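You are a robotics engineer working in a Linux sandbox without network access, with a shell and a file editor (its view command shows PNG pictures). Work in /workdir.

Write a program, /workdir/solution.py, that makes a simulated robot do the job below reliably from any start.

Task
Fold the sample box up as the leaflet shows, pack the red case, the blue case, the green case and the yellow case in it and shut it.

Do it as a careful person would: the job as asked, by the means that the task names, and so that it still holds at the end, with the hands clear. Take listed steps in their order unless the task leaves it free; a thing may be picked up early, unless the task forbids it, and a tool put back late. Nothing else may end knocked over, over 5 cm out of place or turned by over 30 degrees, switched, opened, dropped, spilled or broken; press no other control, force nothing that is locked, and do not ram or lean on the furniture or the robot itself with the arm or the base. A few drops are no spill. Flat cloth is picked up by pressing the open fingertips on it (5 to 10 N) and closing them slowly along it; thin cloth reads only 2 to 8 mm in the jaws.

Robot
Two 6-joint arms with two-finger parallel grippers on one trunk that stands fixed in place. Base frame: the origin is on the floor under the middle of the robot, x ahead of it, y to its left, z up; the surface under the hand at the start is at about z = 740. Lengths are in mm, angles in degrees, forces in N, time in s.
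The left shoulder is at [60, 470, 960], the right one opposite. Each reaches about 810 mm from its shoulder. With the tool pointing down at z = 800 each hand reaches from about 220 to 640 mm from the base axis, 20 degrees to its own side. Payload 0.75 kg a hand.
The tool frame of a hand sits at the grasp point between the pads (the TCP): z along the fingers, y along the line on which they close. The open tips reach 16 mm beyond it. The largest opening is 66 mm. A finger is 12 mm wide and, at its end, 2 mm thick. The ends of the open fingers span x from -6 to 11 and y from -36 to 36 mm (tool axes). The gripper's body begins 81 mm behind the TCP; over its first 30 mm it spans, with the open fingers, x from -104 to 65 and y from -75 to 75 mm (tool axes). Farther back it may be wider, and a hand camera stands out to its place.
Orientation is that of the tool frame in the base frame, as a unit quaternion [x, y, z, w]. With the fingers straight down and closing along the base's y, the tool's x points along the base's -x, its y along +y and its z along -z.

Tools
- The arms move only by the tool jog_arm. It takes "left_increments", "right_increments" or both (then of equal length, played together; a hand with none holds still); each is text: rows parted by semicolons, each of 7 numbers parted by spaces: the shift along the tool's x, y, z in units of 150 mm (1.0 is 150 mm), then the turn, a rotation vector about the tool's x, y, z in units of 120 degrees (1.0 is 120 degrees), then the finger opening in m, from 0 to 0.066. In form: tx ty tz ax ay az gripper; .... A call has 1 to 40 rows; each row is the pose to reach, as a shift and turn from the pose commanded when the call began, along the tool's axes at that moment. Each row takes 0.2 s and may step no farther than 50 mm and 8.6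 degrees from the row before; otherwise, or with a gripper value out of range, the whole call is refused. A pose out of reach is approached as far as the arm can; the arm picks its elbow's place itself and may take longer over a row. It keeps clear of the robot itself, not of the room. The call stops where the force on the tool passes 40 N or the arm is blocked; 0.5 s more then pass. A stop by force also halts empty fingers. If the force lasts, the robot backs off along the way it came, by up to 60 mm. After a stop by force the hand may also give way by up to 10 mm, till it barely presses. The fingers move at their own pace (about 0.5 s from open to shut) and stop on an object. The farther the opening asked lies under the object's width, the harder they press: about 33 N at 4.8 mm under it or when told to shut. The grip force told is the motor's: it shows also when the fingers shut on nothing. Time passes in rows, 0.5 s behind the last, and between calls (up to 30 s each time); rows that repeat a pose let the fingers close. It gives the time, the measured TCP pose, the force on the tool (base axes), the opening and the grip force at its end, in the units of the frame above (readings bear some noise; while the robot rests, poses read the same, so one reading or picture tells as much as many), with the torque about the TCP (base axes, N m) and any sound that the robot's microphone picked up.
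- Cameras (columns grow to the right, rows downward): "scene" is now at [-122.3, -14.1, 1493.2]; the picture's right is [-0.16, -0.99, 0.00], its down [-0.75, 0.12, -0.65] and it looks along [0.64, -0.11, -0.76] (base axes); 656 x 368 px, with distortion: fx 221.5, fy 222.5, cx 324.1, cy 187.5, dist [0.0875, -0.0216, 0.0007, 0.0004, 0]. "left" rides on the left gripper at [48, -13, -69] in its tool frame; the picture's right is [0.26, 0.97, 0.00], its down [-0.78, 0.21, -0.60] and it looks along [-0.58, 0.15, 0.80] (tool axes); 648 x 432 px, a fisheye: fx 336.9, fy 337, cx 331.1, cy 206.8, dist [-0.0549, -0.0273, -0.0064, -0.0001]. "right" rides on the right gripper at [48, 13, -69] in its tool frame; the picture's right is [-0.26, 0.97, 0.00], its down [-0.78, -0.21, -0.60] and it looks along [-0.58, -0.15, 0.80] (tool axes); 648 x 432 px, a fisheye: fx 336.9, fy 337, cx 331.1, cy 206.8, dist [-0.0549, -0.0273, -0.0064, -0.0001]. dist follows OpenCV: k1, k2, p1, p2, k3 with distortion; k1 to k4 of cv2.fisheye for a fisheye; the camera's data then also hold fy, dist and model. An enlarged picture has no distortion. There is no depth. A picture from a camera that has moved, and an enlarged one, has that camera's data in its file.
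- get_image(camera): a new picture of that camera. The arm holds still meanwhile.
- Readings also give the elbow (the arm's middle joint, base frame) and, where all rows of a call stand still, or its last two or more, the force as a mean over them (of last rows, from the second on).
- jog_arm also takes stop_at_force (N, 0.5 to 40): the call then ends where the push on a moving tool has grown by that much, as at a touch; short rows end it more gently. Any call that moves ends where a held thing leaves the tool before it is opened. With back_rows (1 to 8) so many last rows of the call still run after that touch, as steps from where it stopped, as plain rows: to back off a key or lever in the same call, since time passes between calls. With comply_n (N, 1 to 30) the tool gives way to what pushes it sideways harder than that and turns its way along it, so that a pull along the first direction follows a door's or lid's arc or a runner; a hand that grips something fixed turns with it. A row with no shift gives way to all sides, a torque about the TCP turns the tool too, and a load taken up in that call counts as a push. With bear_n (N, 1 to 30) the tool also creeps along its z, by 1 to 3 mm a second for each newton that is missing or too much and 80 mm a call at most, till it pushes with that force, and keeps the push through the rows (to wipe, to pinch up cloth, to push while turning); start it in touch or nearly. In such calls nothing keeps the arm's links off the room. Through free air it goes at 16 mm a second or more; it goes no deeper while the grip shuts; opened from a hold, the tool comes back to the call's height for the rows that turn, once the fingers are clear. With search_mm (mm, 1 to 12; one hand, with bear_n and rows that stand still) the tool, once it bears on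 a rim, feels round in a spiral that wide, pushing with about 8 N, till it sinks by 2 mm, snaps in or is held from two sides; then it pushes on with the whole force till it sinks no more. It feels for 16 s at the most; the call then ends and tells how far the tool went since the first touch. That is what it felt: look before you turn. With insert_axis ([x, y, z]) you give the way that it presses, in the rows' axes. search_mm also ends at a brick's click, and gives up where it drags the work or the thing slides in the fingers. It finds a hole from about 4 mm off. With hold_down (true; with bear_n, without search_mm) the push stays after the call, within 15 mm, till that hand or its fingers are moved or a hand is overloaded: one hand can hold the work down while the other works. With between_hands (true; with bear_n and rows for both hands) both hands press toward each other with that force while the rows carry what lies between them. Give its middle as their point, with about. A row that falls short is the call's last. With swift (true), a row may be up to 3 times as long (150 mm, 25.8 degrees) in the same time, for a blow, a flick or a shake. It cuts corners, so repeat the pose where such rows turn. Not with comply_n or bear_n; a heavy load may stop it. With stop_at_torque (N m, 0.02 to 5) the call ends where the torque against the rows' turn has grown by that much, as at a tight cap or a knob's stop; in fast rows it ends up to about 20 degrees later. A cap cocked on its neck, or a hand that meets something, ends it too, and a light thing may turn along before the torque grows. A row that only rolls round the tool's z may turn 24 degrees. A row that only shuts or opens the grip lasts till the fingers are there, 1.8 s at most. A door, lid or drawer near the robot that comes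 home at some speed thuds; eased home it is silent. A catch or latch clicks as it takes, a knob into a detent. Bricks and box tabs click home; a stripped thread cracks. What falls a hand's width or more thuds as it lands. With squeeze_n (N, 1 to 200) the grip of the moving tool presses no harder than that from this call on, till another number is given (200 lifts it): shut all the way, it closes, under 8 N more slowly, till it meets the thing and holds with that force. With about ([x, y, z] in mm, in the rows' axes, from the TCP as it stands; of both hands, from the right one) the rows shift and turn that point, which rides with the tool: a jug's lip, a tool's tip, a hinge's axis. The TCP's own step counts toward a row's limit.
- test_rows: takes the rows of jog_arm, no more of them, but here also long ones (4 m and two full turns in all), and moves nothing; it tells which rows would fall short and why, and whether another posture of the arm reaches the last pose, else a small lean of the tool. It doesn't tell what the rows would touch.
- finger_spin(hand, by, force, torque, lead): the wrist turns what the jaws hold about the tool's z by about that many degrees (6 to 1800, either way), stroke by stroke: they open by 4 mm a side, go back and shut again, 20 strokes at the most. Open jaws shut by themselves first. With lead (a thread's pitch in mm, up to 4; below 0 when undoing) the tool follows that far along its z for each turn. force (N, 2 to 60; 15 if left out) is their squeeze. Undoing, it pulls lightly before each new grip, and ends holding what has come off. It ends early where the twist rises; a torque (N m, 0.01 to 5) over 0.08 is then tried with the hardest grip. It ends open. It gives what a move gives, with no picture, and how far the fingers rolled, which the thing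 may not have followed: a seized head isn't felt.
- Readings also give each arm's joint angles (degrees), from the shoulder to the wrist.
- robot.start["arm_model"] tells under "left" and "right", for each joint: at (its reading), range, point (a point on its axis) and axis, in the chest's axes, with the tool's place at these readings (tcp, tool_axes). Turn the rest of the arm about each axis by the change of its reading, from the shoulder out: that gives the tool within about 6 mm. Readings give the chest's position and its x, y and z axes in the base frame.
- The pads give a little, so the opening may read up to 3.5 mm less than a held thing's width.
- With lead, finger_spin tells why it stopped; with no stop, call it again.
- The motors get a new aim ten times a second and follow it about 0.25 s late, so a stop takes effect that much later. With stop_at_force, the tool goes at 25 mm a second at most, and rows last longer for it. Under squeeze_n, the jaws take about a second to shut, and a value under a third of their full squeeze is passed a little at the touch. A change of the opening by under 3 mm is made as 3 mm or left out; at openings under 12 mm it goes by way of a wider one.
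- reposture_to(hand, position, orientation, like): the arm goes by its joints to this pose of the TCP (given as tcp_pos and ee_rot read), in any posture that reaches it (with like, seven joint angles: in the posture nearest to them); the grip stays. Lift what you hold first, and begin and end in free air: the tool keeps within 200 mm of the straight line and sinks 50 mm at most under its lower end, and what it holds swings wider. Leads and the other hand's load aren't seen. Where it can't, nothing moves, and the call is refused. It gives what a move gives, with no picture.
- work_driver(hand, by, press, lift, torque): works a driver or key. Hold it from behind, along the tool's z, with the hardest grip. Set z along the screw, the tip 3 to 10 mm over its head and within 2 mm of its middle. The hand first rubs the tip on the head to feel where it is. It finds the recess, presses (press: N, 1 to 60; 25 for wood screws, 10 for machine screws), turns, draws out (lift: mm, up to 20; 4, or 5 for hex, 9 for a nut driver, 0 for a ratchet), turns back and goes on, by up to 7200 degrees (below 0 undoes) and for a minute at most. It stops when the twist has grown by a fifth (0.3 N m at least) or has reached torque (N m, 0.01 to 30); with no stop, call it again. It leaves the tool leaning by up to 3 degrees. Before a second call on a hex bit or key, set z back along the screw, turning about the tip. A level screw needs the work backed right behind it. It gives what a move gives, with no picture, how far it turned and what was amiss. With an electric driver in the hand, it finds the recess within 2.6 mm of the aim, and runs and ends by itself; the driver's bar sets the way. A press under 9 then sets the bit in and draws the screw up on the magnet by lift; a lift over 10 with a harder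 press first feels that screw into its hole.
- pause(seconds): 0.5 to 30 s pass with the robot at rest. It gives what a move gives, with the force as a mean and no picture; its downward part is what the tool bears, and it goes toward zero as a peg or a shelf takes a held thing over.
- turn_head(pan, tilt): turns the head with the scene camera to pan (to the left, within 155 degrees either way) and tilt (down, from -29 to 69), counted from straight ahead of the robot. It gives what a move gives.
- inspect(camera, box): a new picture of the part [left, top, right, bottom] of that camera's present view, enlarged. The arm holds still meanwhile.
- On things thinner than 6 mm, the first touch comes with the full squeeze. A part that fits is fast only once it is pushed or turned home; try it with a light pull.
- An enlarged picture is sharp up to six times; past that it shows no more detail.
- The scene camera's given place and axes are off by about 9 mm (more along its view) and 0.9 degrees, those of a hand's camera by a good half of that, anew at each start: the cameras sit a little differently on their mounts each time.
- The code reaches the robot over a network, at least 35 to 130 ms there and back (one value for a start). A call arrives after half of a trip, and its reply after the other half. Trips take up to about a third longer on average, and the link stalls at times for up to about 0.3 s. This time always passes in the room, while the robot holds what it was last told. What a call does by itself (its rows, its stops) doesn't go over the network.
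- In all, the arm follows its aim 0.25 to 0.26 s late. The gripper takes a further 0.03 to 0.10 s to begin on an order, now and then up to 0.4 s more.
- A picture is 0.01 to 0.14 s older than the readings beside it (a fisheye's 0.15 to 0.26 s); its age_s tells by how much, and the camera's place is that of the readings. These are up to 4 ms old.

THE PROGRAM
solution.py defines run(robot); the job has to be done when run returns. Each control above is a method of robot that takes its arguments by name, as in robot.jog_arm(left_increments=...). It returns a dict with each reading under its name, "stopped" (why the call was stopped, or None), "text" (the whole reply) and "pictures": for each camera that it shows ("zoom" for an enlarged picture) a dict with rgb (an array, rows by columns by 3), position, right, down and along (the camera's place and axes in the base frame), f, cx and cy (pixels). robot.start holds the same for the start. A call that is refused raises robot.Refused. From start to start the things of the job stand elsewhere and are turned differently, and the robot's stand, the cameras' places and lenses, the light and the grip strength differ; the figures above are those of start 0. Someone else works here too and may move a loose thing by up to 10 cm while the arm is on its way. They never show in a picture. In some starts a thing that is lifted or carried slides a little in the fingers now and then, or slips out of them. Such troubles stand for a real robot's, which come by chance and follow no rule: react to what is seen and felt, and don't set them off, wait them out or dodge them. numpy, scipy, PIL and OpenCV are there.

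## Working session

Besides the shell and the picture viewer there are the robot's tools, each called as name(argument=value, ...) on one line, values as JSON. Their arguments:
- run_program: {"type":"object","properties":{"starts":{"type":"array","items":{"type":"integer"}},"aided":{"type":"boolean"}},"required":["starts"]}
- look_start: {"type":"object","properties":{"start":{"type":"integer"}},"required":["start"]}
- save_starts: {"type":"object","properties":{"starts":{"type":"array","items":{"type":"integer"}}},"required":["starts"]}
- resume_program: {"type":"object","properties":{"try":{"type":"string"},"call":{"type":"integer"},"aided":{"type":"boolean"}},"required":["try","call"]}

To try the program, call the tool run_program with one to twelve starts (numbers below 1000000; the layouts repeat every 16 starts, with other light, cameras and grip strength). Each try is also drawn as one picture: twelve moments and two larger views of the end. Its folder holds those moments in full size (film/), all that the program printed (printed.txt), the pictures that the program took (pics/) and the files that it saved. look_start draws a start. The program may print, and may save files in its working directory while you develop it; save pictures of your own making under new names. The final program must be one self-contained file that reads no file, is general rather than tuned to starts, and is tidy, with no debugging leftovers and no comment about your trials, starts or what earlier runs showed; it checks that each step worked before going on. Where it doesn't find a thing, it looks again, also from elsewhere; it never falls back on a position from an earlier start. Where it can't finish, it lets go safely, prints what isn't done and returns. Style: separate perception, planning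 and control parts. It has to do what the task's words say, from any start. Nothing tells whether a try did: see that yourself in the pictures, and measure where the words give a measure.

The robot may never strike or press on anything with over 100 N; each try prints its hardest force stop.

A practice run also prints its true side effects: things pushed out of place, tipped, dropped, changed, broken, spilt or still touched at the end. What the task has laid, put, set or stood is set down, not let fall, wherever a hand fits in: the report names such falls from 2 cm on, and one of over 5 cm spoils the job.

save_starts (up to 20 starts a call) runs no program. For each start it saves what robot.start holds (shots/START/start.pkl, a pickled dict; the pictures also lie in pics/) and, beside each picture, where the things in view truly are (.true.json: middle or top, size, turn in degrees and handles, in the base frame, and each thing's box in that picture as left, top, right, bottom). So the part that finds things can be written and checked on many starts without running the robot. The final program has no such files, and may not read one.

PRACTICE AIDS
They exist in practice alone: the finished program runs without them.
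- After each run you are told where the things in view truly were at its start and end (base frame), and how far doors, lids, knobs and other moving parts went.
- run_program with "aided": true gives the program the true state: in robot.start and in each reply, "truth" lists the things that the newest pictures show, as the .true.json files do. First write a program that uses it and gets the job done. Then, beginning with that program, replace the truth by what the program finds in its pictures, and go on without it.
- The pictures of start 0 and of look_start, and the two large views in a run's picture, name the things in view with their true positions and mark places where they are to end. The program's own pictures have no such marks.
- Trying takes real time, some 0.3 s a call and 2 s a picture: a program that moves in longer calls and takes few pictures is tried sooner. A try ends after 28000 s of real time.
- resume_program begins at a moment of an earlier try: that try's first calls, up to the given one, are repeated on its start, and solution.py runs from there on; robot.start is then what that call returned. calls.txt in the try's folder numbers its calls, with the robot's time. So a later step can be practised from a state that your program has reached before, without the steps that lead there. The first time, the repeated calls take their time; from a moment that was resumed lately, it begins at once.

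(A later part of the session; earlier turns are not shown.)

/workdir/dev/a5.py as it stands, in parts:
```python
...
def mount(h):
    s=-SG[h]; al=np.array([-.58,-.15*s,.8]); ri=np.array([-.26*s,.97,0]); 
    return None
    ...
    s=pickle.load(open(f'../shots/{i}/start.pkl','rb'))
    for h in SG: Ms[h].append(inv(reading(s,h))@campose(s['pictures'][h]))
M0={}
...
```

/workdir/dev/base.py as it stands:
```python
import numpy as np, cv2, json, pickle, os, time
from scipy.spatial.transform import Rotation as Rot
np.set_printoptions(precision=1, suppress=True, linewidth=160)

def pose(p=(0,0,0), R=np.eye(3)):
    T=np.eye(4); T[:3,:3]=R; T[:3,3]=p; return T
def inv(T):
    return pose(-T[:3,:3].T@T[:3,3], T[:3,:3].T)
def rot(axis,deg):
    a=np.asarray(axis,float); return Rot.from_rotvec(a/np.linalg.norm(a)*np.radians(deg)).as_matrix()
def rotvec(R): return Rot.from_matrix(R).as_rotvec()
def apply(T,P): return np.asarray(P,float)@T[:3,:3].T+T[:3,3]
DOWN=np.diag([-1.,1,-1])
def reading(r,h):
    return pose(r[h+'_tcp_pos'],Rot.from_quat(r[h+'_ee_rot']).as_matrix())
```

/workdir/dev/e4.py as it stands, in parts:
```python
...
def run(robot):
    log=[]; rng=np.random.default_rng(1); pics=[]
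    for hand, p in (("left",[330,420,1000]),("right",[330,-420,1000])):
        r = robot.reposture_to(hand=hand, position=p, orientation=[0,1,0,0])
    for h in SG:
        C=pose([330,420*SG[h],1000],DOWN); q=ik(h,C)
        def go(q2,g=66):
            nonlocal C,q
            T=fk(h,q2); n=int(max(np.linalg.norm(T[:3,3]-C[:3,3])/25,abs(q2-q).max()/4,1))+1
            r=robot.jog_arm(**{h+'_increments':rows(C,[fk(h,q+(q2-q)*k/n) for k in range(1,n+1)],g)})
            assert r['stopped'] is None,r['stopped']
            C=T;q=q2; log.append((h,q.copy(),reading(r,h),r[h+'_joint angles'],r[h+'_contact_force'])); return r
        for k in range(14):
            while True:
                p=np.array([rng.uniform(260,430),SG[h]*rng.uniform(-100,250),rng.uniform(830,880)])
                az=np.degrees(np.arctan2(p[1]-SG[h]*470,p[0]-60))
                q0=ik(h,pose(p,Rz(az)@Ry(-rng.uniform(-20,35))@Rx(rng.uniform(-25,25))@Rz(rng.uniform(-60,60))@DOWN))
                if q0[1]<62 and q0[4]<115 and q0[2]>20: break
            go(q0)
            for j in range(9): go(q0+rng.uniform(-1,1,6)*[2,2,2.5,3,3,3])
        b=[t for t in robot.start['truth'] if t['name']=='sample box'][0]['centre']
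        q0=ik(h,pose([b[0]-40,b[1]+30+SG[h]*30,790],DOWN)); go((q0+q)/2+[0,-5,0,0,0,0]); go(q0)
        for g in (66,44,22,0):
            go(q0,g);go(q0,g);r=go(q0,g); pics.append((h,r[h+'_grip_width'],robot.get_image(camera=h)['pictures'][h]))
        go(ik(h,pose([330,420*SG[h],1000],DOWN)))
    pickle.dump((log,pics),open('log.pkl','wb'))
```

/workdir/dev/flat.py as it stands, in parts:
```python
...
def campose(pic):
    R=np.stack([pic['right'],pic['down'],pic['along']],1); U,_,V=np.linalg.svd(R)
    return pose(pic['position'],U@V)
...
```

View /workdir/m1.png

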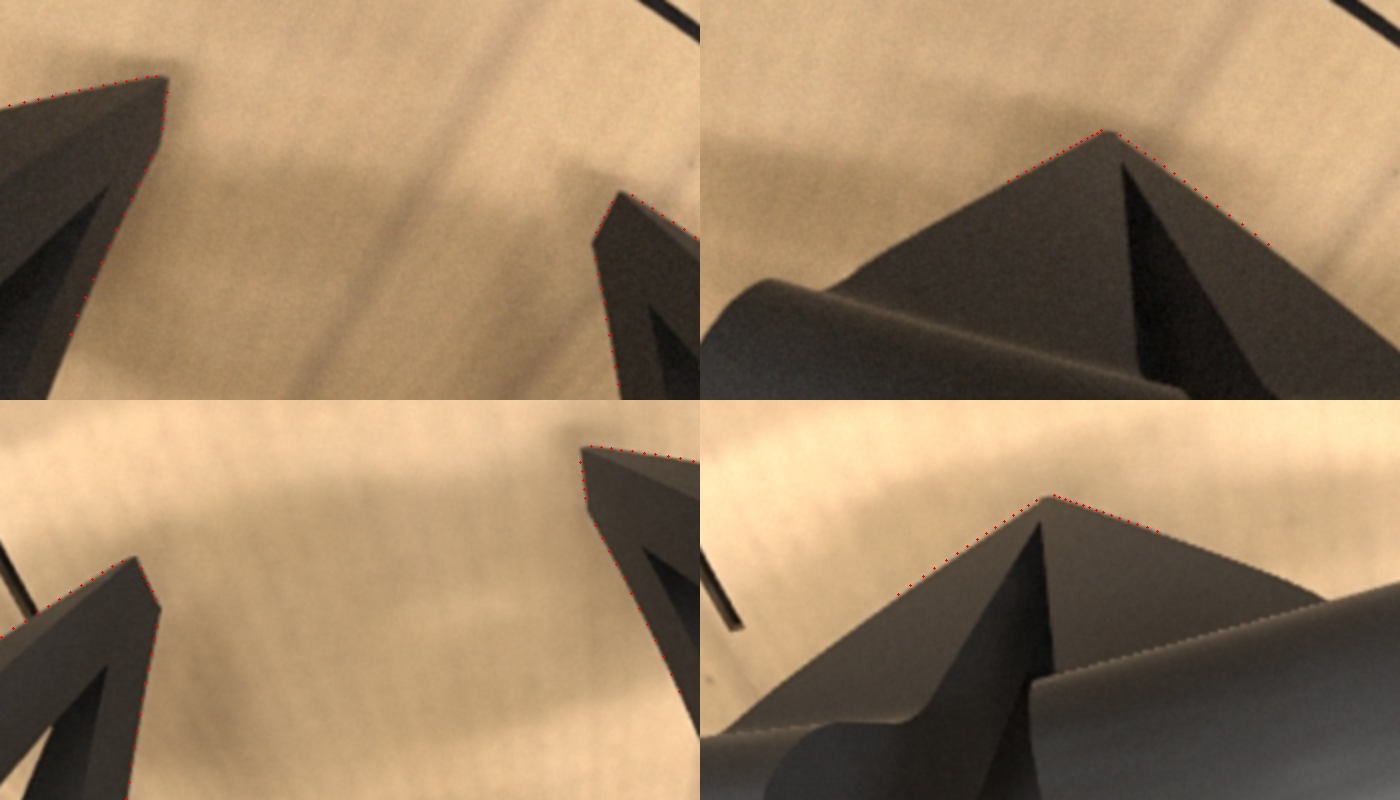

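```bash
mkdir -p /workdir/src && cd /workdir/src && cat > geom.py <<'EOF'
import cv2
import numpy as np
from scipy.ndimage import map_coordinates
from scipy.spatial.transform import Rotation

# ======================================================================================
# Geometry (mm, degrees; a pose is a 4 x 4 matrix)
# ======================================================================================

TABLE_Z = 740.0
UP = np.array([0.0, 0.0, 1.0])


class Failed(Exception):
    """A step of the job could not be done."""


def vec(*values):
    return np.array(values, float)


def unit(v):
    v = np.asarray(v, float)
    return v / (np.linalg.norm(v, axis=-1, keepdims=True) + 1e-12)


def sin(deg):
    return np.sin(np.radians(deg))


def cos(deg):
    return np.cos(np.radians(deg))


def heading(v):
    return float(np.degrees(np.arctan2(v[1], v[0])))


def wrap(deg, period=360.0):
    return (deg + period / 2) % period - period / 2


def pose(p=(0.0, 0.0, 0.0), R=None):
    T = np.eye(4)
    T[:3, 3] = p
    if R is not None:
        T[:3, :3] = R
    return T


def inverse(T):
    return pose(-T[:3, :3].T @ T[:3, 3], T[:3, :3].T)


def apply(T, points):
    return np.asarray(points, float) @ T[:3, :3].T + T[:3, 3]


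def turn(rotation_vector):
    return cv2.Rodrigues(np.radians(np.asarray(rotation_vector, float)))[0]


def turn_of(R):
    return np.degrees(Rotation.from_matrix(R[:3, :3]).as_rotvec())


def rx(deg):
    c, s = cos(deg), sin(deg)
    return np.array([[1, 0, 0], [0, c, -s], [0, s, c]])


def ry(deg):
    c, s = cos(deg), sin(deg)
    return np.array([[c, 0, s], [0, 1, 0], [-s, 0, c]])


def rz(deg):
    c, s = cos(deg), sin(deg)
    return np.array([[c, -s, 0], [s, c, 0], [0, 0, 1]])


def nudge(x):
    """The pose of a shift x[:3] and a rotation vector x[3:]."""
    return pose(x[:3], turn(x[3:6]))


def nudge_of(T):
    return np.r_[T[:3, 3], turn_of(T)]


def on_table(x, y, yaw):
    return pose((x, y, TABLE_Z), rz(yaw))


def blend(A, B, f):
    return pose(A[:3, 3] + f * (B[:3, 3] - A[:3, 3]),
                A[:3, :3] @ turn(f * turn_of(A[:3, :3].T @ B[:3, :3])))


def gap_between(A, B):
    """Distance and angle between two poses."""
    D = inverse(A) @ B
    return np.linalg.norm(D[:3, 3]), np.linalg.norm(turn_of(D))
EOF
cat > armmodel.py <<'EOF'
from geom import *

# ======================================================================================
# Model of the arms
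# ======================================================================================

SIDE = {"left": 1, "right": -1}
UPPER_ARM, FOREARM, WRIST_TO_TCP = np.hypot(60.0, 300.0), 300.0, 199.8
WRIST_TO_TOOL = np.array([[0.0, 0, 1], [0, 1, 0], [-1, 0, 0]])
JOINT_AXIS = (2, 1, 1, 0, 1, 0)
JOINT_LOW = vec(-170, -100, 12, -150, 8, -170)
JOINT_HIGH = vec(170, 67, 170, 150, 122, 170)
LINK_MASSES = ((1, (20, 0, 210), 0.79), (2, (110, 0, 0), 0.32), (3, (50, 0, 0), 0.41),
               (4, (45, 0, 0), 0.12), (5, (5, 0, 0), 0.62))
JOINT_GIVE = vec(0.5, 0.14, 0.17, 0.5, 0.7, 2.0)        # degrees per N m

# The fingertip is a chisel: its edge runs along the tool's x, its middle is at TIP.
TIP = vec(3.55, 0.0, 16.0)
TIP_HALF_WIDTH = 5.15
WIDE_OPEN = 66.0


def shoulder(hand):
    return vec(60.0, 470.0 * SIDE[hand], 960.0)


def joint_frames(hand, q):
    frames = [pose(shoulder(hand), rz(q[0]))]
    for shift, R in (((0, 0, 0), ry(q[1])), ((60, 0, 300), ry(q[2] - 90)), ((200, 0, 0), rx(q[3])),
                     ((100, 0, 0), ry(q[4])), ((105, 0, 0), rx(q[5])),
                     ((WRIST_TO_TCP - 105, 0, 0), WRIST_TO_TOOL)):
        frames.append(frames[-1] @ pose(shift, R))
    return frames


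def tool_at(hand, q):
    return joint_frames(hand, q)[-1]


def joints_for(hand, T):
    """Joint angles for a tool pose, elbow up and wrist bent down."""
    w = T[:3, 3] - WRIST_TO_TCP * T[:3, 2] - shoulder(hand)
    d = np.linalg.norm(w)
    a, b = UPPER_ARM, FOREARM
    at_shoulder = np.degrees(np.arccos(np.clip((a * a + d * d - b * b) / (2 * a * d), -1, 1)))
    at_wrist = np.degrees(np.arccos(np.clip((b * b + d * d - a * a) / (2 * b * d), -1, 1)))
    rise = np.degrees(np.arcsin(w[2] / d))
    q1, q2 = heading(w), 90 - rise - at_shoulder - heading((300, 60))
    q3 = at_wrist - rise + 90 - q2
    M = (rz(q1) @ ry(q2 + q3 - 90)).T @ T[:3, :3] @ WRIST_TO_TOOL.T
    return vec(q1, q2, q3, heading((-M[2, 0], M[1, 0])),
               np.degrees(np.arccos(np.clip(M[0, 0], -1, 1))), heading((M[0, 2], M[0, 1])))


def joint_margin(hand, T):
    """Degrees left to the nearest joint limit; negative where the pose is out of reach."""
    q = joints_for(hand, T)
    return float(min((q - JOINT_LOW).min(), (JOINT_HIGH - q).min()))


def joint_torques(frames, point, force, upto=5):
    """Torques (N m) that a force at a point has about the joints up to the given one."""
    torques = np.zeros(6)
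    for j in range(upto + 1):
        r, a = point - frames[j][:3, 3], frames[j][:3, JOINT_AXIS[j]]
        torques[j] = (a[0] * (r[1] * force[2] - r[2] * force[1]) + a[1] * (r[2] * force[0] - r[0] * force[2])
                      + a[2] * (r[0] * force[1] - r[1] * force[0])) / 1000
    return torques


def sag_and_friction(frames):
    """By how many degrees each joint hangs off its command, and the half width of its dead band."""
    g = sum(joint_torques(frames, apply(frames[k], at), (0, 0, -9.81 * m), k) for k, at, m in LINK_MASSES)
    sag = vec(0, 0.15, 0, 0, 0, 0) + vec(0, 0.135, 0.175, 0.5, 0.55, 0) * g
    band = vec(0.25, 0.15, 0.35, 0.18, 0.15, 0.3) + vec(0, 0.085, 0.025, 0, 0, 0) * np.abs(g)
    return sag, band


def true_tool(hand, read, errors):
    """Where the tool is, from its reading and the arm's errors (6 joint offsets, a shift of the base)."""
    q = joints_for(hand, read)
    return pose(errors[6:9]) @ tool_at(hand, q + errors[:6]) @ inverse(tool_at(hand, q)) @ read


def joints_to_read(hand, T, errors):
    """The joint readings at which the tool truly is at T."""
    return joints_for(hand, pose(-errors[6:9]) @ T) - errors[:6]
EOF
cat > boxmodel.py <<'EOF'
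from armmodel import *

# ======================================================================================
# Model of the box. Box frame: origin under the middle of the floor, u across the blank,
# v along it toward the lid, z up. "+" and "-" name the parts at positive and negative u.
# ======================================================================================

CARD = 2.8                      # thickness
SIDE_U, WALL_V, WALL_H = 91.5, 76.6, 45.1
EAR_V, WING_U = 73.3, 87.0
TOP_V, INNER_V, INNER_END_V = -121.6, -128.3, -170.4
LID_V, FLAP_V, FLAP_END_V = 121.6, 264.7, 300.7
SLOTS = [[(s * 33, -67.5), (s * 69, -67.5), (s * 69, -72), (s * 33, -72)] for s in (1, -1)]


def mirrored(half):
    return half + [(-u, v) for u, v in reversed(half)]


def make_panels():
    """name: (parent, a point of the hinge, its axis, outline), all as in the flat blank."""
    panels = {
        "floor": (None, (0, 0), (1, 0), mirrored([(SIDE_U, -WALL_V), (SIDE_U, WALL_V)])),
        "front": ("floor", (0, -WALL_V), (-1, 0), mirrored([(93, TOP_V), (93, -80), (SIDE_U, -WALL_V)])),
        "top": ("front", (0, TOP_V), (-1, 0), mirrored([(88.5, INNER_V), (88.5, TOP_V)])),
        "inner": ("top", (0, INNER_V), (-1, 0), mirrored(
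            [(33, INNER_END_V), (35, -173.4), (66, -173.4), (68, INNER_END_V), (86, INNER_END_V), (88.5, INNER_V)])),
        "back": ("floor", (0, WALL_V), (1, 0), mirrored([(92.5, WALL_V), (92.5, LID_V)])),
        "lid": ("back", (0, LID_V), (1, 0), mirrored([(88.5, LID_V), (88.5, FLAP_V)])),
        "flap": ("lid", (0, FLAP_V), (1, 0), mirrored([(83, FLAP_V), (71, FLAP_END_V)])),
    }
    for s, tag in ((1, "+"), (-1, "-")):
        def sided(points):
            return [(s * u, v) for u, v in points[::s]]
        panels["side" + tag] = ("floor", (s * SIDE_U, 0), (0, -s), sided(
            [(SIDE_U, -EAR_V), (136.6, -EAR_V), (136.6, EAR_V), (SIDE_U, EAR_V)]))
        panels["front ear" + tag] = ("side" + tag, (0, -EAR_V), (-1, 0), sided(
            [(95.3, -EAR_V), (95.3, -131), (125, -131), (134.5, -112), (134.5, -EAR_V)]))
        panels["back ear" + tag] = ("side" + tag, (0, EAR_V), (1, 0), sided(
            [(134.5, EAR_V), (134.5, 106), (125, 125), (95.3, 125), (95.3, EAR_V)]))
        panels["wing" + tag] = ("lid", (s * WING_U, 0), (0, -s), sided(
            [(88.5, 128), (96, 129.5), (103, 134), (110, 142), (118, 154), (124.5, 167), (124.5, 242), (88.5, 256.5)]))
    return {name: (parent, vec(*at, CARD / 2), vec(*axis, 0), np.array(outline, float))
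            for name, (parent, at, axis, outline) in panels.items()}


PANELS = make_panels()
HINGES = [name for name in PANELS if name != "floor"]


def panel_poses(angles):
    """For each panel, the pose that takes its points of the flat blank to their folded places."""
    poses = {"floor": np.eye(4)}
    for name in HINGES:
        parent, at, axis, _ = PANELS[name]
        R = turn(axis * angles.get(name, 0.0))
        poses[name] = poses[parent] @ pose(at - R @ at, R)
    return poses


def inside_polygon(outline, points):
    """Which of the points (.., 2) lie within the outline."""
    x, y = points[..., 0], points[..., 1]
    inside = np.zeros(x.shape, bool)
    for (ax, ay), (bx, by) in zip(outline, np.roll(outline, -1, 0)):
        if ay != by:
            inside ^= ((ay > y) != (by > y)) & (x < ax + (y - ay) * (bx - ax) / (by - ay))
    return inside


def make_rim(step=4.0):
    """Points along the cut edges: their panel's number, place, outward normal, and their edge's number."""
    rim = []
    edge = 0
    for number, (name, (_, _, _, outline)) in enumerate(PANELS.items()):
        for loop in [outline] + ([np.array(s, float) for s in SLOTS] if name == "floor" else []):
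            for a, b in zip(loop, np.roll(loop, -1, 0)):
                length = np.linalg.norm(b - a)
                if length < 6:
                    continue
                edge += 1
                t = (b - a) / length
                n = vec(t[1], -t[0])
                if inside_polygon(loop, (a + b) / 2 + 0.3 * n) == (loop is outline):
                    n = -n
                for d in np.linspace(2, length - 2, max(2, int(length / step))):
                    p = a + d * t
                    joined = loop is outline and any(inside_polygon(o[3], p + 1.8 * n) for o in PANELS.values())
                    rim.append((number, *p, *n, edge, joined))
    rim = np.array(rim)
    return rim[:, 0].astype(int), rim[:, 1:3], rim[:, 3:5], rim[:, 5].astype(int), rim[:, 6] > 0


RIM_PANEL, RIM_AT, RIM_NORMAL, RIM_EDGE, RIM_IS_CREASE = make_rim()
EOF
python3 -c "
from boxmodel import *
print(len(RIM_AT),RIM_IS_CREASE.sum(),HINGES)"
```

```text
1373 868 ['front', 'top', 'inner', 'back', 'lid', 'flap', 'side+', 'front ear+', 'back ear+', 'wing+', 'side-', 'front ear-', 'back ear-', 'wing-']
```

```bash
cd /workdir/src && cat > vision.py <<'EOF'
from boxmodel import *

# ======================================================================================
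# Perception
# ======================================================================================

PLATE_X, PLATE_Z = 128.0, 835.0         # front edge of the plate that the arms stand on


def camera_pose(picture):
    U, _, V = np.linalg.svd(np.stack([picture["right"], picture["down"], picture["along"]], 1))
    return pose(picture["position"], U @ V)


def tool_reading(reply, hand):
    return pose(reply[hand + "_tcp_pos"], Rotation.from_quat(reply[hand + "_ee_rot"]).as_matrix())


def project(picture, points):
    """Pixels of points that are given in the camera's frame."""
    x, y, z = points[..., 0], points[..., 1], points[..., 2]
    k = picture.get("dist")
    if picture.get("model") == "fisheye":
        r = np.hypot(x, y) + 1e-9
        angle = np.arctan2(r, z)
        t = np.minimum(angle, 1.3) ** 2
        scale = angle * (1 + t * (k[0] + t * (k[1] + t * (k[2] + t * k[3])))) / r
        a, b = x * scale, y * scale
    else:
        a, b = x / np.maximum(z, 1.0), y / np.maximum(z, 1.0)
        if picture.get("model") == "radial":
            t = np.minimum(a * a + b * b, 3.2)
            g = 1 + t * (k[0] + t * (k[1] + t * k[4]))
            a, b = (a * g + 2 * k[2] * a * b + k[3] * (t + 2 * a * a),
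                    b * g + k[2] * (t + 2 * b * b) + 2 * k[3] * a * b)
    return np.stack([a * picture["f"] + picture["cx"], b * picture.get("fy", picture["f"]) + picture["cy"]], -1)


def sample(image, pixels, order=1):
    return map_coordinates(image, [pixels[..., 1], pixels[..., 0]], order=order)


def brownness(rgb):
    f = cv2.GaussianBlur(rgb.astype("f4"), (0, 0), 0.7)
    return f[..., 0] - f[..., 2]


def block(x, y, z):
    return np.array([(a, b, c) for a in x for b in y for c in z], float)


FINGER_SECTIONS = ((16, (-1.6, 8.7), (0, 1.5)), (-10, (-10.5, 14.2), (2.3, 12)), (-36, (-19, 19.5), (4.6, 23)),
                   (-44, (-23, 25), (5.3, 25)), (-54, (-26, 29), (6, 26.5)), (-81, (-20, 22), (6.5, 27)))


def finger_solids(opening):
    """Convex pieces of both fingers, as corner points in the tool frame."""
    solids = []
    for s in (1, -1):
        rings = [block(x, s * (opening / 2 + vec(*y)), (z,)) for z, x, y in FINGER_SECTIONS]
        solids += [np.vstack(pair) for pair in zip(rings, rings[1:])]
    return solids


def hand_body_solids(hand):
    return [block((-32, 36), (-75, 75), (-81, -114)), block((40, 70), (-SIDE[hand] * 3, -SIDE[hand] * 30), (-68, -100)),
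            block((-104, -30), (-26, 26), (-88, -150)), block((-32, 32), (-32, 32), (-114, -225))]


def arm_solids(hand, tool, opening):
    """Convex pieces of a whole arm in the base frame."""
    frames = joint_frames(hand, joints_for(hand, tool))
    solids = [apply(tool, solid) for solid in finger_solids(opening) + hand_body_solids(hand)]
    solids.append(apply(frames[2], block((-40, 330), (-48, 48), (-36, 36))))
    solids.append(apply(frames[1], block((-36, 85), (-55, 55), (-40, 335))))
    return solids


def blot_out(mask, picture, solid):
    """Clear the pixels that a convex solid (camera frame) covers."""
    i, j = np.triu_indices(len(solid), 1)
    f = np.linspace(0, 1, 7)[:, None, None]
    points = (solid[i] * (1 - f) + solid[j] * f).reshape(-1, 3)
    points = points[points[:, 2] > 4]
    if len(points) > 2:
        pixels = np.clip(project(picture, points), -4000, 4000).astype(np.int32)
        cv2.fillConvexPoly(mask, cv2.convexHull(pixels), 0)


def clear_view(picture, camera, solids, margin):
    """1 where the picture shows the room and not the robot."""
    height, width = picture["rgb"].shape[:2]
    mask = np.ones((height, width), np.uint8)
    if picture.get("model") == "fisheye":
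        rows, columns = np.mgrid[:height, :width]
        mask[np.hypot(columns - picture["cx"], rows - picture["cy"]) > 0.93 * picture["f"]] = 0
    plate = [block((-200, PLATE_X), (y, y + 150), (PLATE_Z - 30, PLATE_Z)) for y in range(-600, 600, 150)]
    for solid in solids + plate:
        blot_out(mask, picture, apply(inverse(camera), solid))
    return cv2.erode(mask, np.ones((2 * margin + 1,) * 2, np.uint8), borderValue=0)


def falling_edges(image, clear, pixels, normals, reach, level):
    """Offsets along the normals to where the image falls most sharply nearby, and where that was found."""
    steps = np.arange(-reach - 2, reach + 2.1, 0.5)
    line = pixels[:, None] + normals[:, None] * steps[None, :, None]
    values, seen = sample(image, line), sample(clear, line, 0) > 0
    fall = (values[:, :-4] - values[:, 4:]) * (seen[:, :-4] & seen[:, 4:])
    a, b, c = fall[:, :-2], fall[:, 1:-1], fall[:, 2:]
    peak = (b >= a) & (b > c) & (b > level / 2) & seen[:, :-6] & seen[:, 6:]
    score = peak * np.minimum(b, level) * np.exp(-0.5 * (steps[3:-3] / reach) ** 2)
    i, j = np.arange(len(pixels)), score.argmax(1)
    a, b, c = a[i, j], b[i, j], c[i, j]
    return steps[3:-3][j] + 0.5 * np.clip(0.5 * (a - c) / (a - 2 * b + c - 1e-9), -1, 1), score.max(1) > 0


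def finger_outline(opening):
    """Points on the edges of the fingers that a hand's own camera sees against the room, and their directions."""
    points, along = [], []
    for s in (1, -1):
        y = s * opening / 2
        edges = [((8.7, y + s * 0.46, 16), (0.208, s * 0.414, -1), s, np.linspace(2, 30, 15))]
        if opening > 15:
            edges += [((8.7, y, 16), (-1, 0, 0), -s, np.linspace(2.5, 8, 5)),
                      ((-1.6, y, 16), (-0.331, s * 0.088, -1), -s, np.linspace(3, 30, 12))]
        for start, direction, sense, lengths in edges:
            points += [vec(*start) + vec(*direction) * d for d in lengths]
            along += [vec(*direction) * sense] * len(lengths)
    return np.array(points), np.array(along)


def first_hits(poses, eye, rays):
    """For rays from the eye (box frame): how many ray lengths away the nearest panel is, and its number."""
    nearest, which = np.full(len(rays), np.inf), np.full(len(rays), -1)
    for number, (name, (_, _, _, outline)) in enumerate(PANELS.items()):
        T = inverse(poses[name])
        o, d = apply(T, eye), rays @ T[:3, :3].T
        for z in (0.0, CARD):
            t = (z - o[2]) / np.where(np.abs(d[:, 2]) < 1e-9, 1e-9, d[:, 2])
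            at = o[:2] + t[:, None] * d[:, :2]
            hit = (t > 0) & (t < nearest) & inside_polygon(outline, at)
            if name == "floor":
                hit &= ~((np.abs(np.abs(at[:, 0]) - 51) < 18) & (np.abs(at[:, 1] + 69.75) < 2.25))
            nearest[hit], which[hit] = t[hit], number
    return nearest, which


def fold_points(poses, panel, points):
    stack = np.array([poses[name] for name in PANELS])[panel]
    return np.einsum("nij,nj->ni", stack[:, :3, :3], points) + stack[:, :3, 3]


class Estimate:
    """What is known of the arms' and cameras' errors and of the box, as a mean and a covariance."""

    ARM = {"left": slice(0, 9), "right": slice(15, 24)}
    MOUNT = {"left": slice(9, 15), "right": slice(24, 30), "scene": slice(30, 36)}
    PLAY = slice(36, 42)        # the error of the hand in the picture at hand that the model leaves
    BOX = slice(42, 45)
    ANGLES = slice(45, 45 + len(HINGES))

    def __init__(self, start):
        arm = [1, 1.2, 1.5, 2.5, 2, 2, 4, 4, 4, 4, 4, 4, 0.4, 0.4, 0.4]
        spread = vec(*arm, *arm, 7, 7, 9, 0.7, 0.7, 0.7, *[1] * 6, 1, 1, 1, *[0.05] * len(HINGES))
        self.x, self.cov = np.zeros(len(spread)), np.diag(spread ** 2)
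        self.mount = {h: inverse(tool_reading(start, h)) @ camera_pose(start["pictures"][h]) for h in SIDE}

    @property
    def box(self):
        return on_table(*self.x[self.BOX])

    @property
    def angles(self):
        return dict(zip(HINGES, self.x[self.ANGLES]))

    def tool(self, hand, read):
        return true_tool(hand, read, self.x[self.ARM[hand]])

    def joints(self, hand, tool):
        return joints_to_read(hand, tool, self.x[self.ARM[hand]])

    def reset(self, part, mean, spread):
        self.x[part] = mean
        self.cov[part, :] = self.cov[:, part] = 0
        self.cov[part, part] = np.diag(np.asarray(spread, float) ** 2)

    def box_may_have_moved(self, mm, degrees):
        self.cov[self.BOX, self.BOX] += np.diag(vec(mm, mm, degrees) ** 2)

    def expect(self, hinge, angle, spread):
        i = self.ANGLES.start + HINGES.index(hinge)
        self.reset(slice(i, i + 1), angle, [spread])

    def camera(self, name, picture, x=None):
        """The true pose of the camera that took a picture."""
        x = self.x if x is None else x
        if name == "scene":
            return camera_pose(picture) @ nudge(x[self.MOUNT[name]])
        tool = true_tool(name, camera_pose(picture) @ inverse(self.mount[name]), x[self.ARM[name]])
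        return tool @ nudge(x[self.PLAY]) @ self.camera_in_tool(name, x)

    def camera_in_tool(self, hand, x):
        return nudge(x[self.MOUNT[hand]]) @ self.mount[hand]

    def refine(self, measure, free, reaches):
        """Fit the state to edges. measure(x, reach) searches for them and gives a function of the state
        for their misses in pixels, and their weights. Returns the last misses."""
        prior, information = self.x.copy(), np.linalg.inv(self.cov)
        x, gained, misses = self.x.copy(), 0, np.zeros(0)
        for reach in reaches:
            miss, weight = measure(x, reach)
            if len(weight) < 8:
                return np.zeros(0)
            misses = miss(x)
            J = np.zeros((len(misses), len(x)))
            for i in free:
                step = np.zeros(len(x))
                step[i] = 0.01
                J[:, i] = (miss(x + step) - misses) / 0.01
            scale, dx = max(reach / 5, 0.6), np.zeros(len(x))
            for widen in (3, 2, 1.4, 1, 1):
                w = weight / scale ** 2 / (1 + ((misses + J @ dx) / (scale * widen)) ** 2) ** 2
                gained = J.T @ (J * w[:, None])
                dx = -np.linalg.solve(information + gained, J.T @ (w * misses) + information @ (x - prior))
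            x, misses = x + dx, misses + J @ dx
        self.x, self.cov = x, np.linalg.inv(information + gained)
        return misses

    def see_fingers(self, hand, picture, opening):
        """Find the camera's place on the hand from its fingertips, seen against the card."""
        image = brownness(picture["rgb"])
        clear = np.ones(image.shape, np.uint8)
        points, along = finger_outline(opening)

        def pixels(x, at):
            return project(picture, apply(inverse(self.camera_in_tool(hand, x)), at))

        def measure(x, reach):
            p = pixels(x, points)
            n = unit(pixels(x, points + 0.3 * along) - p)[:, ::-1] * (-1, 1)
            offset, found = falling_edges(image, clear, p, n, reach, np.percentile(image, 85) / 2.5)
            target, n, at = (p + n * offset[:, None])[found], n[found], points[found]
            return lambda y: ((pixels(y, at) - target) * n).sum(1), np.full(len(at), 0.3)

        part = self.MOUNT[hand]
        return self.refine(measure, range(part.start, part.stop), (40, 30, 20, 12, 6, 3, 3))

    def see_box(self, name, picture, solids, reaches):
        """Update from the outline of the box in a picture; solids are the robot's parts that may hide it."""
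        self.reset(self.PLAY, 0, (0.7, 0.7, 0.5, 0.15, 0.15, 0.15))
        image = brownness(picture["rgb"])
        clear = clear_view(picture, self.camera(name, picture), solids, 4 + reaches[0] // 4)
        level = max(np.percentile(image[clear > 0], 95) / 2.5, 10) if clear.any() else 10
        folded = {}

        def view(x):
            key = x[self.ANGLES].tobytes()
            if key not in folded:
                folded[key] = panel_poses(dict(zip(HINGES, x[self.ANGLES])))
            return inverse(self.camera(name, picture, x)) @ on_table(*x[self.BOX]), folded[key]

        def measure(x, reach):
            to_camera, poses = view(x)
            eye = inverse(to_camera)[:3, 3]
            faces = np.array([CARD * (apply(inverse(poses[p]), eye)[2] > CARD / 2) for p in PANELS])
            keep = ~RIM_IS_CREASE
            panel = RIM_PANEL[keep]
            flat = np.c_[RIM_AT[keep], faces[panel]]
            out = np.c_[RIM_NORMAL[keep], np.zeros(len(flat))]
            at, beside, ahead = (fold_points(poses, panel, flat + d) for d in (0, out, np.cross(UP, out)))
            inner = fold_points(poses, panel, flat - 0.3 * out)
            outer = fold_points(poses, panel, flat + 1.5 * out)
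            behind, what = first_hits(poses, eye, outer - eye)
            shown = (first_hits(poses, eye, inner - eye)[0] > 0.999) & ((what < 0) | (what == panel))
            p, p_out, p_ahead = (project(picture, apply(to_camera, a)) for a in (at, beside, ahead))
            n = unit(p_ahead - p)[:, ::-1] * (1, -1)
            across = ((p_out - p) * n).sum(1)
            n *= np.sign(across)[:, None]
            shown &= (apply(to_camera, at)[:, 2] > 20) & (np.abs(across) > 0.2) & (sample(clear, p, 0) > 0)
            panel, flat, p, n, edge = panel[shown], flat[shown], p[shown], n[shown], RIM_EDGE[keep][shown]
            self.expected = len(p)
            if not len(p):
                return None, ()
            offset, found = falling_edges(image, clear, p, n, reach, level)
            panel, flat, target, n, edge = (a[found] for a in (panel, flat, p + n * offset[:, None], n, edge))
            self.matched = (p, target)

            def miss(y):
                T, P = view(y)
                return ((project(picture, apply(T, fold_points(P, panel, flat))) - target) * n).sum(1)
            return miss, 1 / np.maximum(np.bincount(edge)[edge] / 1.5, 3) if len(edge) else ()

        parts = [self.MOUNT[name], self.BOX] + ([self.ARM[name], self.PLAY] if name in SIDE else [])
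        free = [i for part in parts for i in range(part.start, part.stop)]
        free += [i for i in range(self.ANGLES.start, self.ANGLES.stop) if self.cov[i, i] > 0.01]
        misses = self.refine(measure, free, reaches)
        return np.sum(np.abs(misses) < 1.2), self.expected


def table_view(picture, camera, xs, ys, z):
    """The pixels at which the picture shows a grid of points at one height."""
    X, Y = np.meshgrid(xs, ys, indexing="ij")
    return project(picture, apply(inverse(camera), np.stack([X, Y, np.full_like(X, z)], -1))).astype("f4")


def find_blank(picture, camera, solids):
    """The place and turn of the flat blank in a picture of the table, and how well it matches (0 to 1)."""
    cell, half = 4.0, 85
    xs, ys = np.arange(-240, 1100, cell), np.arange(-760, 760, cell)
    pixels = table_view(picture, camera, xs, ys, TABLE_Z + CARD)
    rgb = cv2.remap(picture["rgb"], pixels, None, cv2.INTER_LINEAR).astype("f4")
    seen = cv2.remap(clear_view(picture, camera, solids, 2), pixels, None, cv2.INTER_NEAREST) > 0
    r, g, b = rgb[..., 0], rgb[..., 1], rgb[..., 2]
    card = (r > 55) & (r - b > 0.24 * r) & (g > 0.62 * r) & (g < 0.92 * r) & (b > 0.3 * r)
    evidence = (np.where(card, 1, -1) * seen).astype("f4")
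    best = (-np.inf,)
    for yaw in np.arange(-180, 180, 3.0):
        shape = np.zeros((2 * half + 1,) * 2, np.uint8)
        for _, _, _, outline in PANELS.values():
            corners = outline @ rz(yaw)[:2, :2].T / cell + half
            cv2.fillPoly(shape, [np.round(corners[:, ::-1] * 16).astype(np.int32)], 1, shift=4)
        template = 2 * shape.astype("f4") - cv2.dilate(shape, np.ones((9, 9), np.uint8))
        scores = cv2.matchTemplate(evidence, template, cv2.TM_CCORR)
        i, j = np.unravel_index(scores.argmax(), scores.shape)
        if scores[i, j] > best[0]:
            best = (scores[i, j], xs[i + half], ys[j + half], yaw, scores[i, j] / np.abs(template).sum())
    return vec(*best[1:4]), best[4]
EOF
cat > control.py <<'EOF'
from vision import *

# ======================================================================================
# Control
# ======================================================================================

HAND_DOWN = np.diag([-1.0, 1.0, -1.0])


class Hand:
    """One arm: what it was told, what it reads, and how its joints trail their command."""

    def __init__(self, name, start, estimate):
        self.name, self.estimate = name, estimate
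        self.command = self.goal = None
        self.grip = WIDE_OPEN
        self.trim = np.zeros((2, 6))        # learnt lag of each joint, turning down and up
        self.sense = np.zeros(6)            # which way each joint last turned
        self.force = np.zeros(3)
        self.take(start)

    def take(self, reply):
        self.read = tool_reading(reply, self.name)
        self.width = reply[self.name + "_grip_width"]
        self.felt = vec(*reply[self.name + "_contact_force"])

    @property
    def tool(self):
        return self.estimate.tool(self.name, self.read)

    @property
    def tip(self):
        return apply(self.tool, TIP)

    def commands(self, steps):
        """The poses to command so that the tool goes through these (pose, force) steps, in spite of
        its sag and of the dead band of its joints."""
        q_now = joints_for(self.name, self.read)
        commands, self.turned = [], np.zeros(6, bool)
        for tool, force in steps:
            q = self.estimate.joints(self.name, tool)
            frames = joint_frames(self.name, q)
            sag, band = sag_and_friction(frames)
            moves = np.abs(q - q_now) > 0.05
            self.sense = np.where(moves, np.sign(q - q_now), self.sense)
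            self.turned |= moves
            q_now = np.where(moves, q, q_now)
            lag = self.sense * band + np.where(self.sense > 0, self.trim[1], self.trim[0])
            push = JOINT_GIVE * joint_torques(frames, apply(tool, TIP), force)
            commands.append(tool_at(self.name, q - sag + lag + push))
        return commands

    def learn(self):
        """After a free move: take part of what each joint fell short into its lag."""
        short = self.estimate.joints(self.name, self.goal) - joints_for(self.name, self.read)
        for j in np.flatnonzero(self.turned & (np.abs(short) < 1.5)):
            row = int(self.sense[j] > 0)
            gain = 0.6 if short[j] * self.sense[j] > 0 else 0.3
            self.trim[row, j] = np.clip(self.trim[row, j] + gain * short[j], -0.6, 0.6)


class Way:
    """A waypoint: the tool's pose, the opening (None: as before), the force to push with at the tip,
    and the pace in mm a row."""

    def __init__(self, tool, grip=None, force=(0, 0, 0), pace=20.0, rest=0):
        self.tool, self.grip, self.force, self.pace, self.rest = tool, grip, vec(*force), pace, rest


class Motion:
    """Moves one or both hands through waypoints given as true poses."""

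    def __init__(self, robot, estimate):
        self.robot = robot
        self.hands = {name: Hand(name, robot.start, estimate) for name in SIDE}

    def take(self, reply):
        for hand in self.hands.values():
            hand.take(reply)
        self.reply = reply
        return reply

    def reposture(self, name, tool):
        hand = self.hands[name]
        self.take(self.robot.reposture_to(hand=name, position=tool[:3, 3].tolist(),
                                          orientation=Rotation.from_matrix(tool[:3, :3]).as_quat().tolist()))
        hand.command, hand.goal, hand.force = tool, hand.tool, np.zeros(3)

    def steps(self, paths):
        """Cut waypoints, played together, into rows of (pose, force, opening) for each hand."""
        last = {n: Way(self.hands[n].goal, self.hands[n].grip, self.hands[n].force) for n in paths}
        rows = {n: [] for n in paths}
        for ways in zip(*paths.values()):
            count = 1
            for name, way in zip(paths, ways):
                mm, degrees = gap_between(last[name].tool, way.tool)
                count = max(count, int(np.ceil(max(mm / way.pace, degrees / min(6.0, way.pace * 0.6)))))
            rest = max(way.rest for way in ways)
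            for name, way in zip(paths, ways):
                a = last[name]
                grip = a.grip if way.grip is None else way.grip
                for k in range(1, count + rest + 1):
                    f = min(k / count, 1.0)
                    tool = blend(a.tool @ pose(TIP), way.tool @ pose(TIP), f) @ pose(-TIP)
                    rows[name].append((tool, a.force + f * (way.force - a.force), a.grip + f * (grip - a.grip)))
                last[name] = Way(way.tool, grip, way.force)
        return rows

    def run(self, paths, free=False, **options):
        """paths: for each hand that moves, its waypoints. free: nothing is touched at their end."""
        rows = self.steps(paths)
        poses, grips = {}, {}
        for name, steps in rows.items():
            hand = self.hands[name]
            poses[name] = hand.commands([step[:2] for step in steps])
            grips[name] = [step[2] for step in steps]
            hand.goal, hand.force = steps[-1][:2]
        self.play(poses, grips, options)
        if free:
            for name in paths:
                self.hands[name].learn()

    def play(self, poses, grips, options):
        """Send commanded poses, with rows put in where a step would be too long."""
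        rows, last = [], {name: self.hands[name].command for name in poses}
        for k in range(len(next(iter(poses.values())))):
            gaps = np.array([gap_between(last[name], poses[name][k]) for name in poses])
            count = int(np.ceil(max((gaps / (45.0, 8.0)).max(), 1e-6)))
            rows += [{name: (blend(last[name], poses[name][k], i / count), grips[name][k]) for name in poses}
                     for i in range(1, count + 1)]
            last = {name: poses[name][k] for name in poses}
        for first in range(0, len(rows), 40):
            batch, texts = rows[first:first + 40], {}
            for name in poses:
                hand = self.hands[name]
                numbers = [np.r_[nudge_of(inverse(hand.command) @ row[name][0]) / ([150] * 3 + [120] * 3),
                                 np.clip(row[name][1], 0, WIDE_OPEN) / 1000] for row in batch]
                texts[name + "_increments"] = ";".join(" ".join("%.6f" % v for v in row) for row in numbers)
                hand.command, hand.grip = batch[-1][name]
            reply = self.take(self.robot.jog_arm(**texts, **options))
            if reply["stopped"]:
                raise Failed("an arm was stopped: " + reply["stopped"])

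    def move(self, name, *ways, free=False, **options):
        self.run({name: list(ways)}, free, **options)

    def settle(self, name, tolerance=1.0, tries=4):
        """Close in on the goal in free air."""
        hand = self.hands[name]
        for _ in range(tries):
            if np.linalg.norm(hand.tip - apply(hand.goal, TIP)) < tolerance:
                break
            self.move(name, Way(hand.goal), free=True)
EOF
cat > /workdir/dev/t1.py <<'EOF'
import sys; sys.path.insert(0,'/workdir/src')
from control import *
import pickle,time
np.set_printoptions(precision=1, suppress=True, linewidth=160)
TP=np.load('/workdir/true_poses.npy')
for i in range(16):
    s=pickle.load(open(f'/workdir/shots/{i}/start.pkl','rb'))
    pic=s['pictures']['scene']; t=time.time()
    so=sum([arm_solids(h,tool_reading(s,h),66) for h in SIDE],[])
    b,sc=find_blank(pic,camera_pose(pic),so)
    print(i,b-[*TP[i][:2],np.degrees(TP[i][2])],round(sc,2),round(time.time()-t,2))
    if i in (0,3,5,11):
        m=clear_view(pic,camera_pose(pic),so,0); im=pic['rgb'].copy(); im[...,1][m==0]+=40; cv2.imwrite(f'/tmp/c{i}.png',im[...,::-1])
cv2.imwrite('/workdir/m1.png',np.vstack([np.hstack([cv2.imread(f'/tmp/c{i}.png') for i in r]) for r in ((0,3),(5,11))]))
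EOF
python3 /workdir/dev/t1.py
```

```text
0 [ 24.  -32.7  -8.3] 0.61 0.17
1 [ 99.3  92.6 183.9] 0.8 0.16
2 [  8.8 -15.2  -1.1] 0.87 0.14
3 [38.3 -6.3 -3.4] 0.74 0.14
4 [11.9 -1.5  1.5] 0.85 0.15
5 [20.8 12.7 -1.9] 0.73 0.15
6 [5.1 1.4 0.6] 0.93 0.14
7 [19.2  1.9  1.4] 0.86 0.14
8 [16.9  2.2  1.6] 0.93 0.14
9 [   5.1  125.8 -184.5] 0.8 0.14
10 [-4.8  1.2  1.8] 0.93 0.13
11 [37.   3.9 -1.2] 0.83 0.14
12 [-15.5  11.4  -0.6] 0.85 0.14
13 [25.9  9.8 -1.6] 0.9 0.14
14 [ 9.1 17.2 -0.6] 0.92 0.14
15 [23.  -5.5 -1.6] 0.74 0.14
```

View /workdir/m1.png

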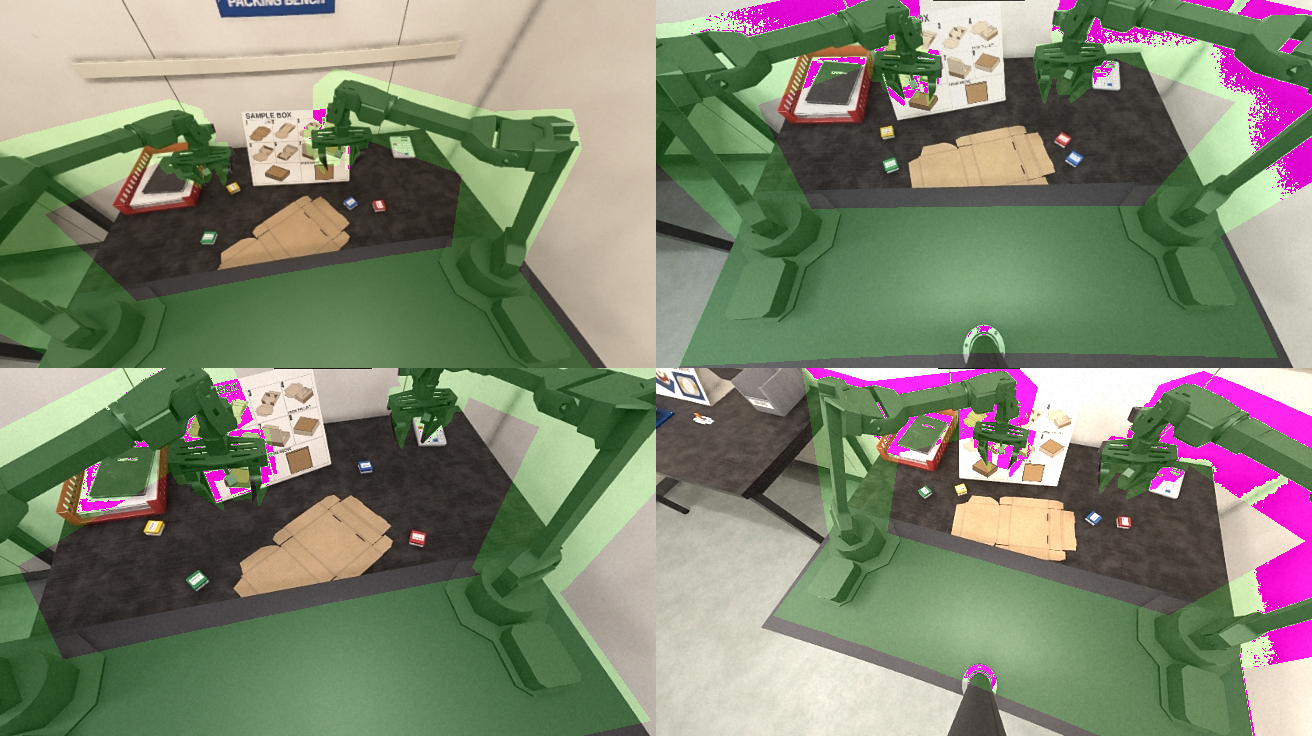

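```bash
cd /workdir/dev && cat > v2.py <<'EOF'
from flat import *
out=pickle.load(open('a1.pkl','rb'))
s,log=pickle.load(open(f'../runs/004_start10/log.pkl','rb'))
O=[]
for h in ('right','left'):
  L=[l for l in log if l['hand']==h]
  for k,(l,o) in enumerate(zip(L,out[('004_start10',h)])):
    pic=l['pictures'][h]; Tc=o['Tt']@o['M']
    if o['inl']<150: continue
    # image along the plane y=camera y, as a function of elevation angle
    a=np.radians(np.arange(-60,60,.1)); d=np.stack([-np.cos(a),0*a,-np.sin(a)],1)
    q=project(pic,d@Tc[:3,:3]); ok=(np.hypot(*(q-[331,207]).T)<310)&(q[:,1]>0)&(q[:,1]<431)&((d@Tc[:3,:3])[:,2]>.3)
    if ok.sum()<150: continue
    im=(255*(pic['rgb']/255)**.5).astype('u1').copy()
    for x,z,c in ((170,835,(255,0,0)),(170,815,(0,255,0))):
        for p in project(pic,apply(inv(Tc),[[x,y,z] for y in range(-400,400,15)])): cv2.circle(im,tuple(int(v) for v in p),1,c,-1)
    print(h,k,Tc[:3,3]); O.append(im)
O+= [O[0]*0]*6
cv2.imwrite('../m1.png',np.vstack([np.hstack(O[:3]),np.hstack(O[3:6])])[...,::-1])
for i in (0,3,4,7,13):
    s=pickle.load(open(f'../shots/{i}/start.pkl','rb')); pic=s['pictures']['scene']
    xs=np.arange(100,220,1.); q=project(pic,apply(inv(campose(pic)),[[x,0,835] for x in xs]))
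    v=map_coordinates(pic['rgb'][...,0].astype(float)-pic['rgb'][...,2],[q[:,1],q[:,0]],order=1); print(i,xs[np.argmax(abs(v[3:]-v[:-3]))]+1.5)
EOF
python3 v2.py
```

```text
right 9 [ 333.5 -113.9  891.7]
right 10 [ 379.4 -124.1  904. ]
right 13 [ 464.4 -157.9  840.9]
right 15 [ 424.  -130.3  892.5]
left 10 [449.4 129.9 899.8]
left 14 [289.2  72.  925.4]
left 19 [451.8 155.1 915.8]
0 173.5
3 195.5
4 173.5
7 186.5
13 191.5
```

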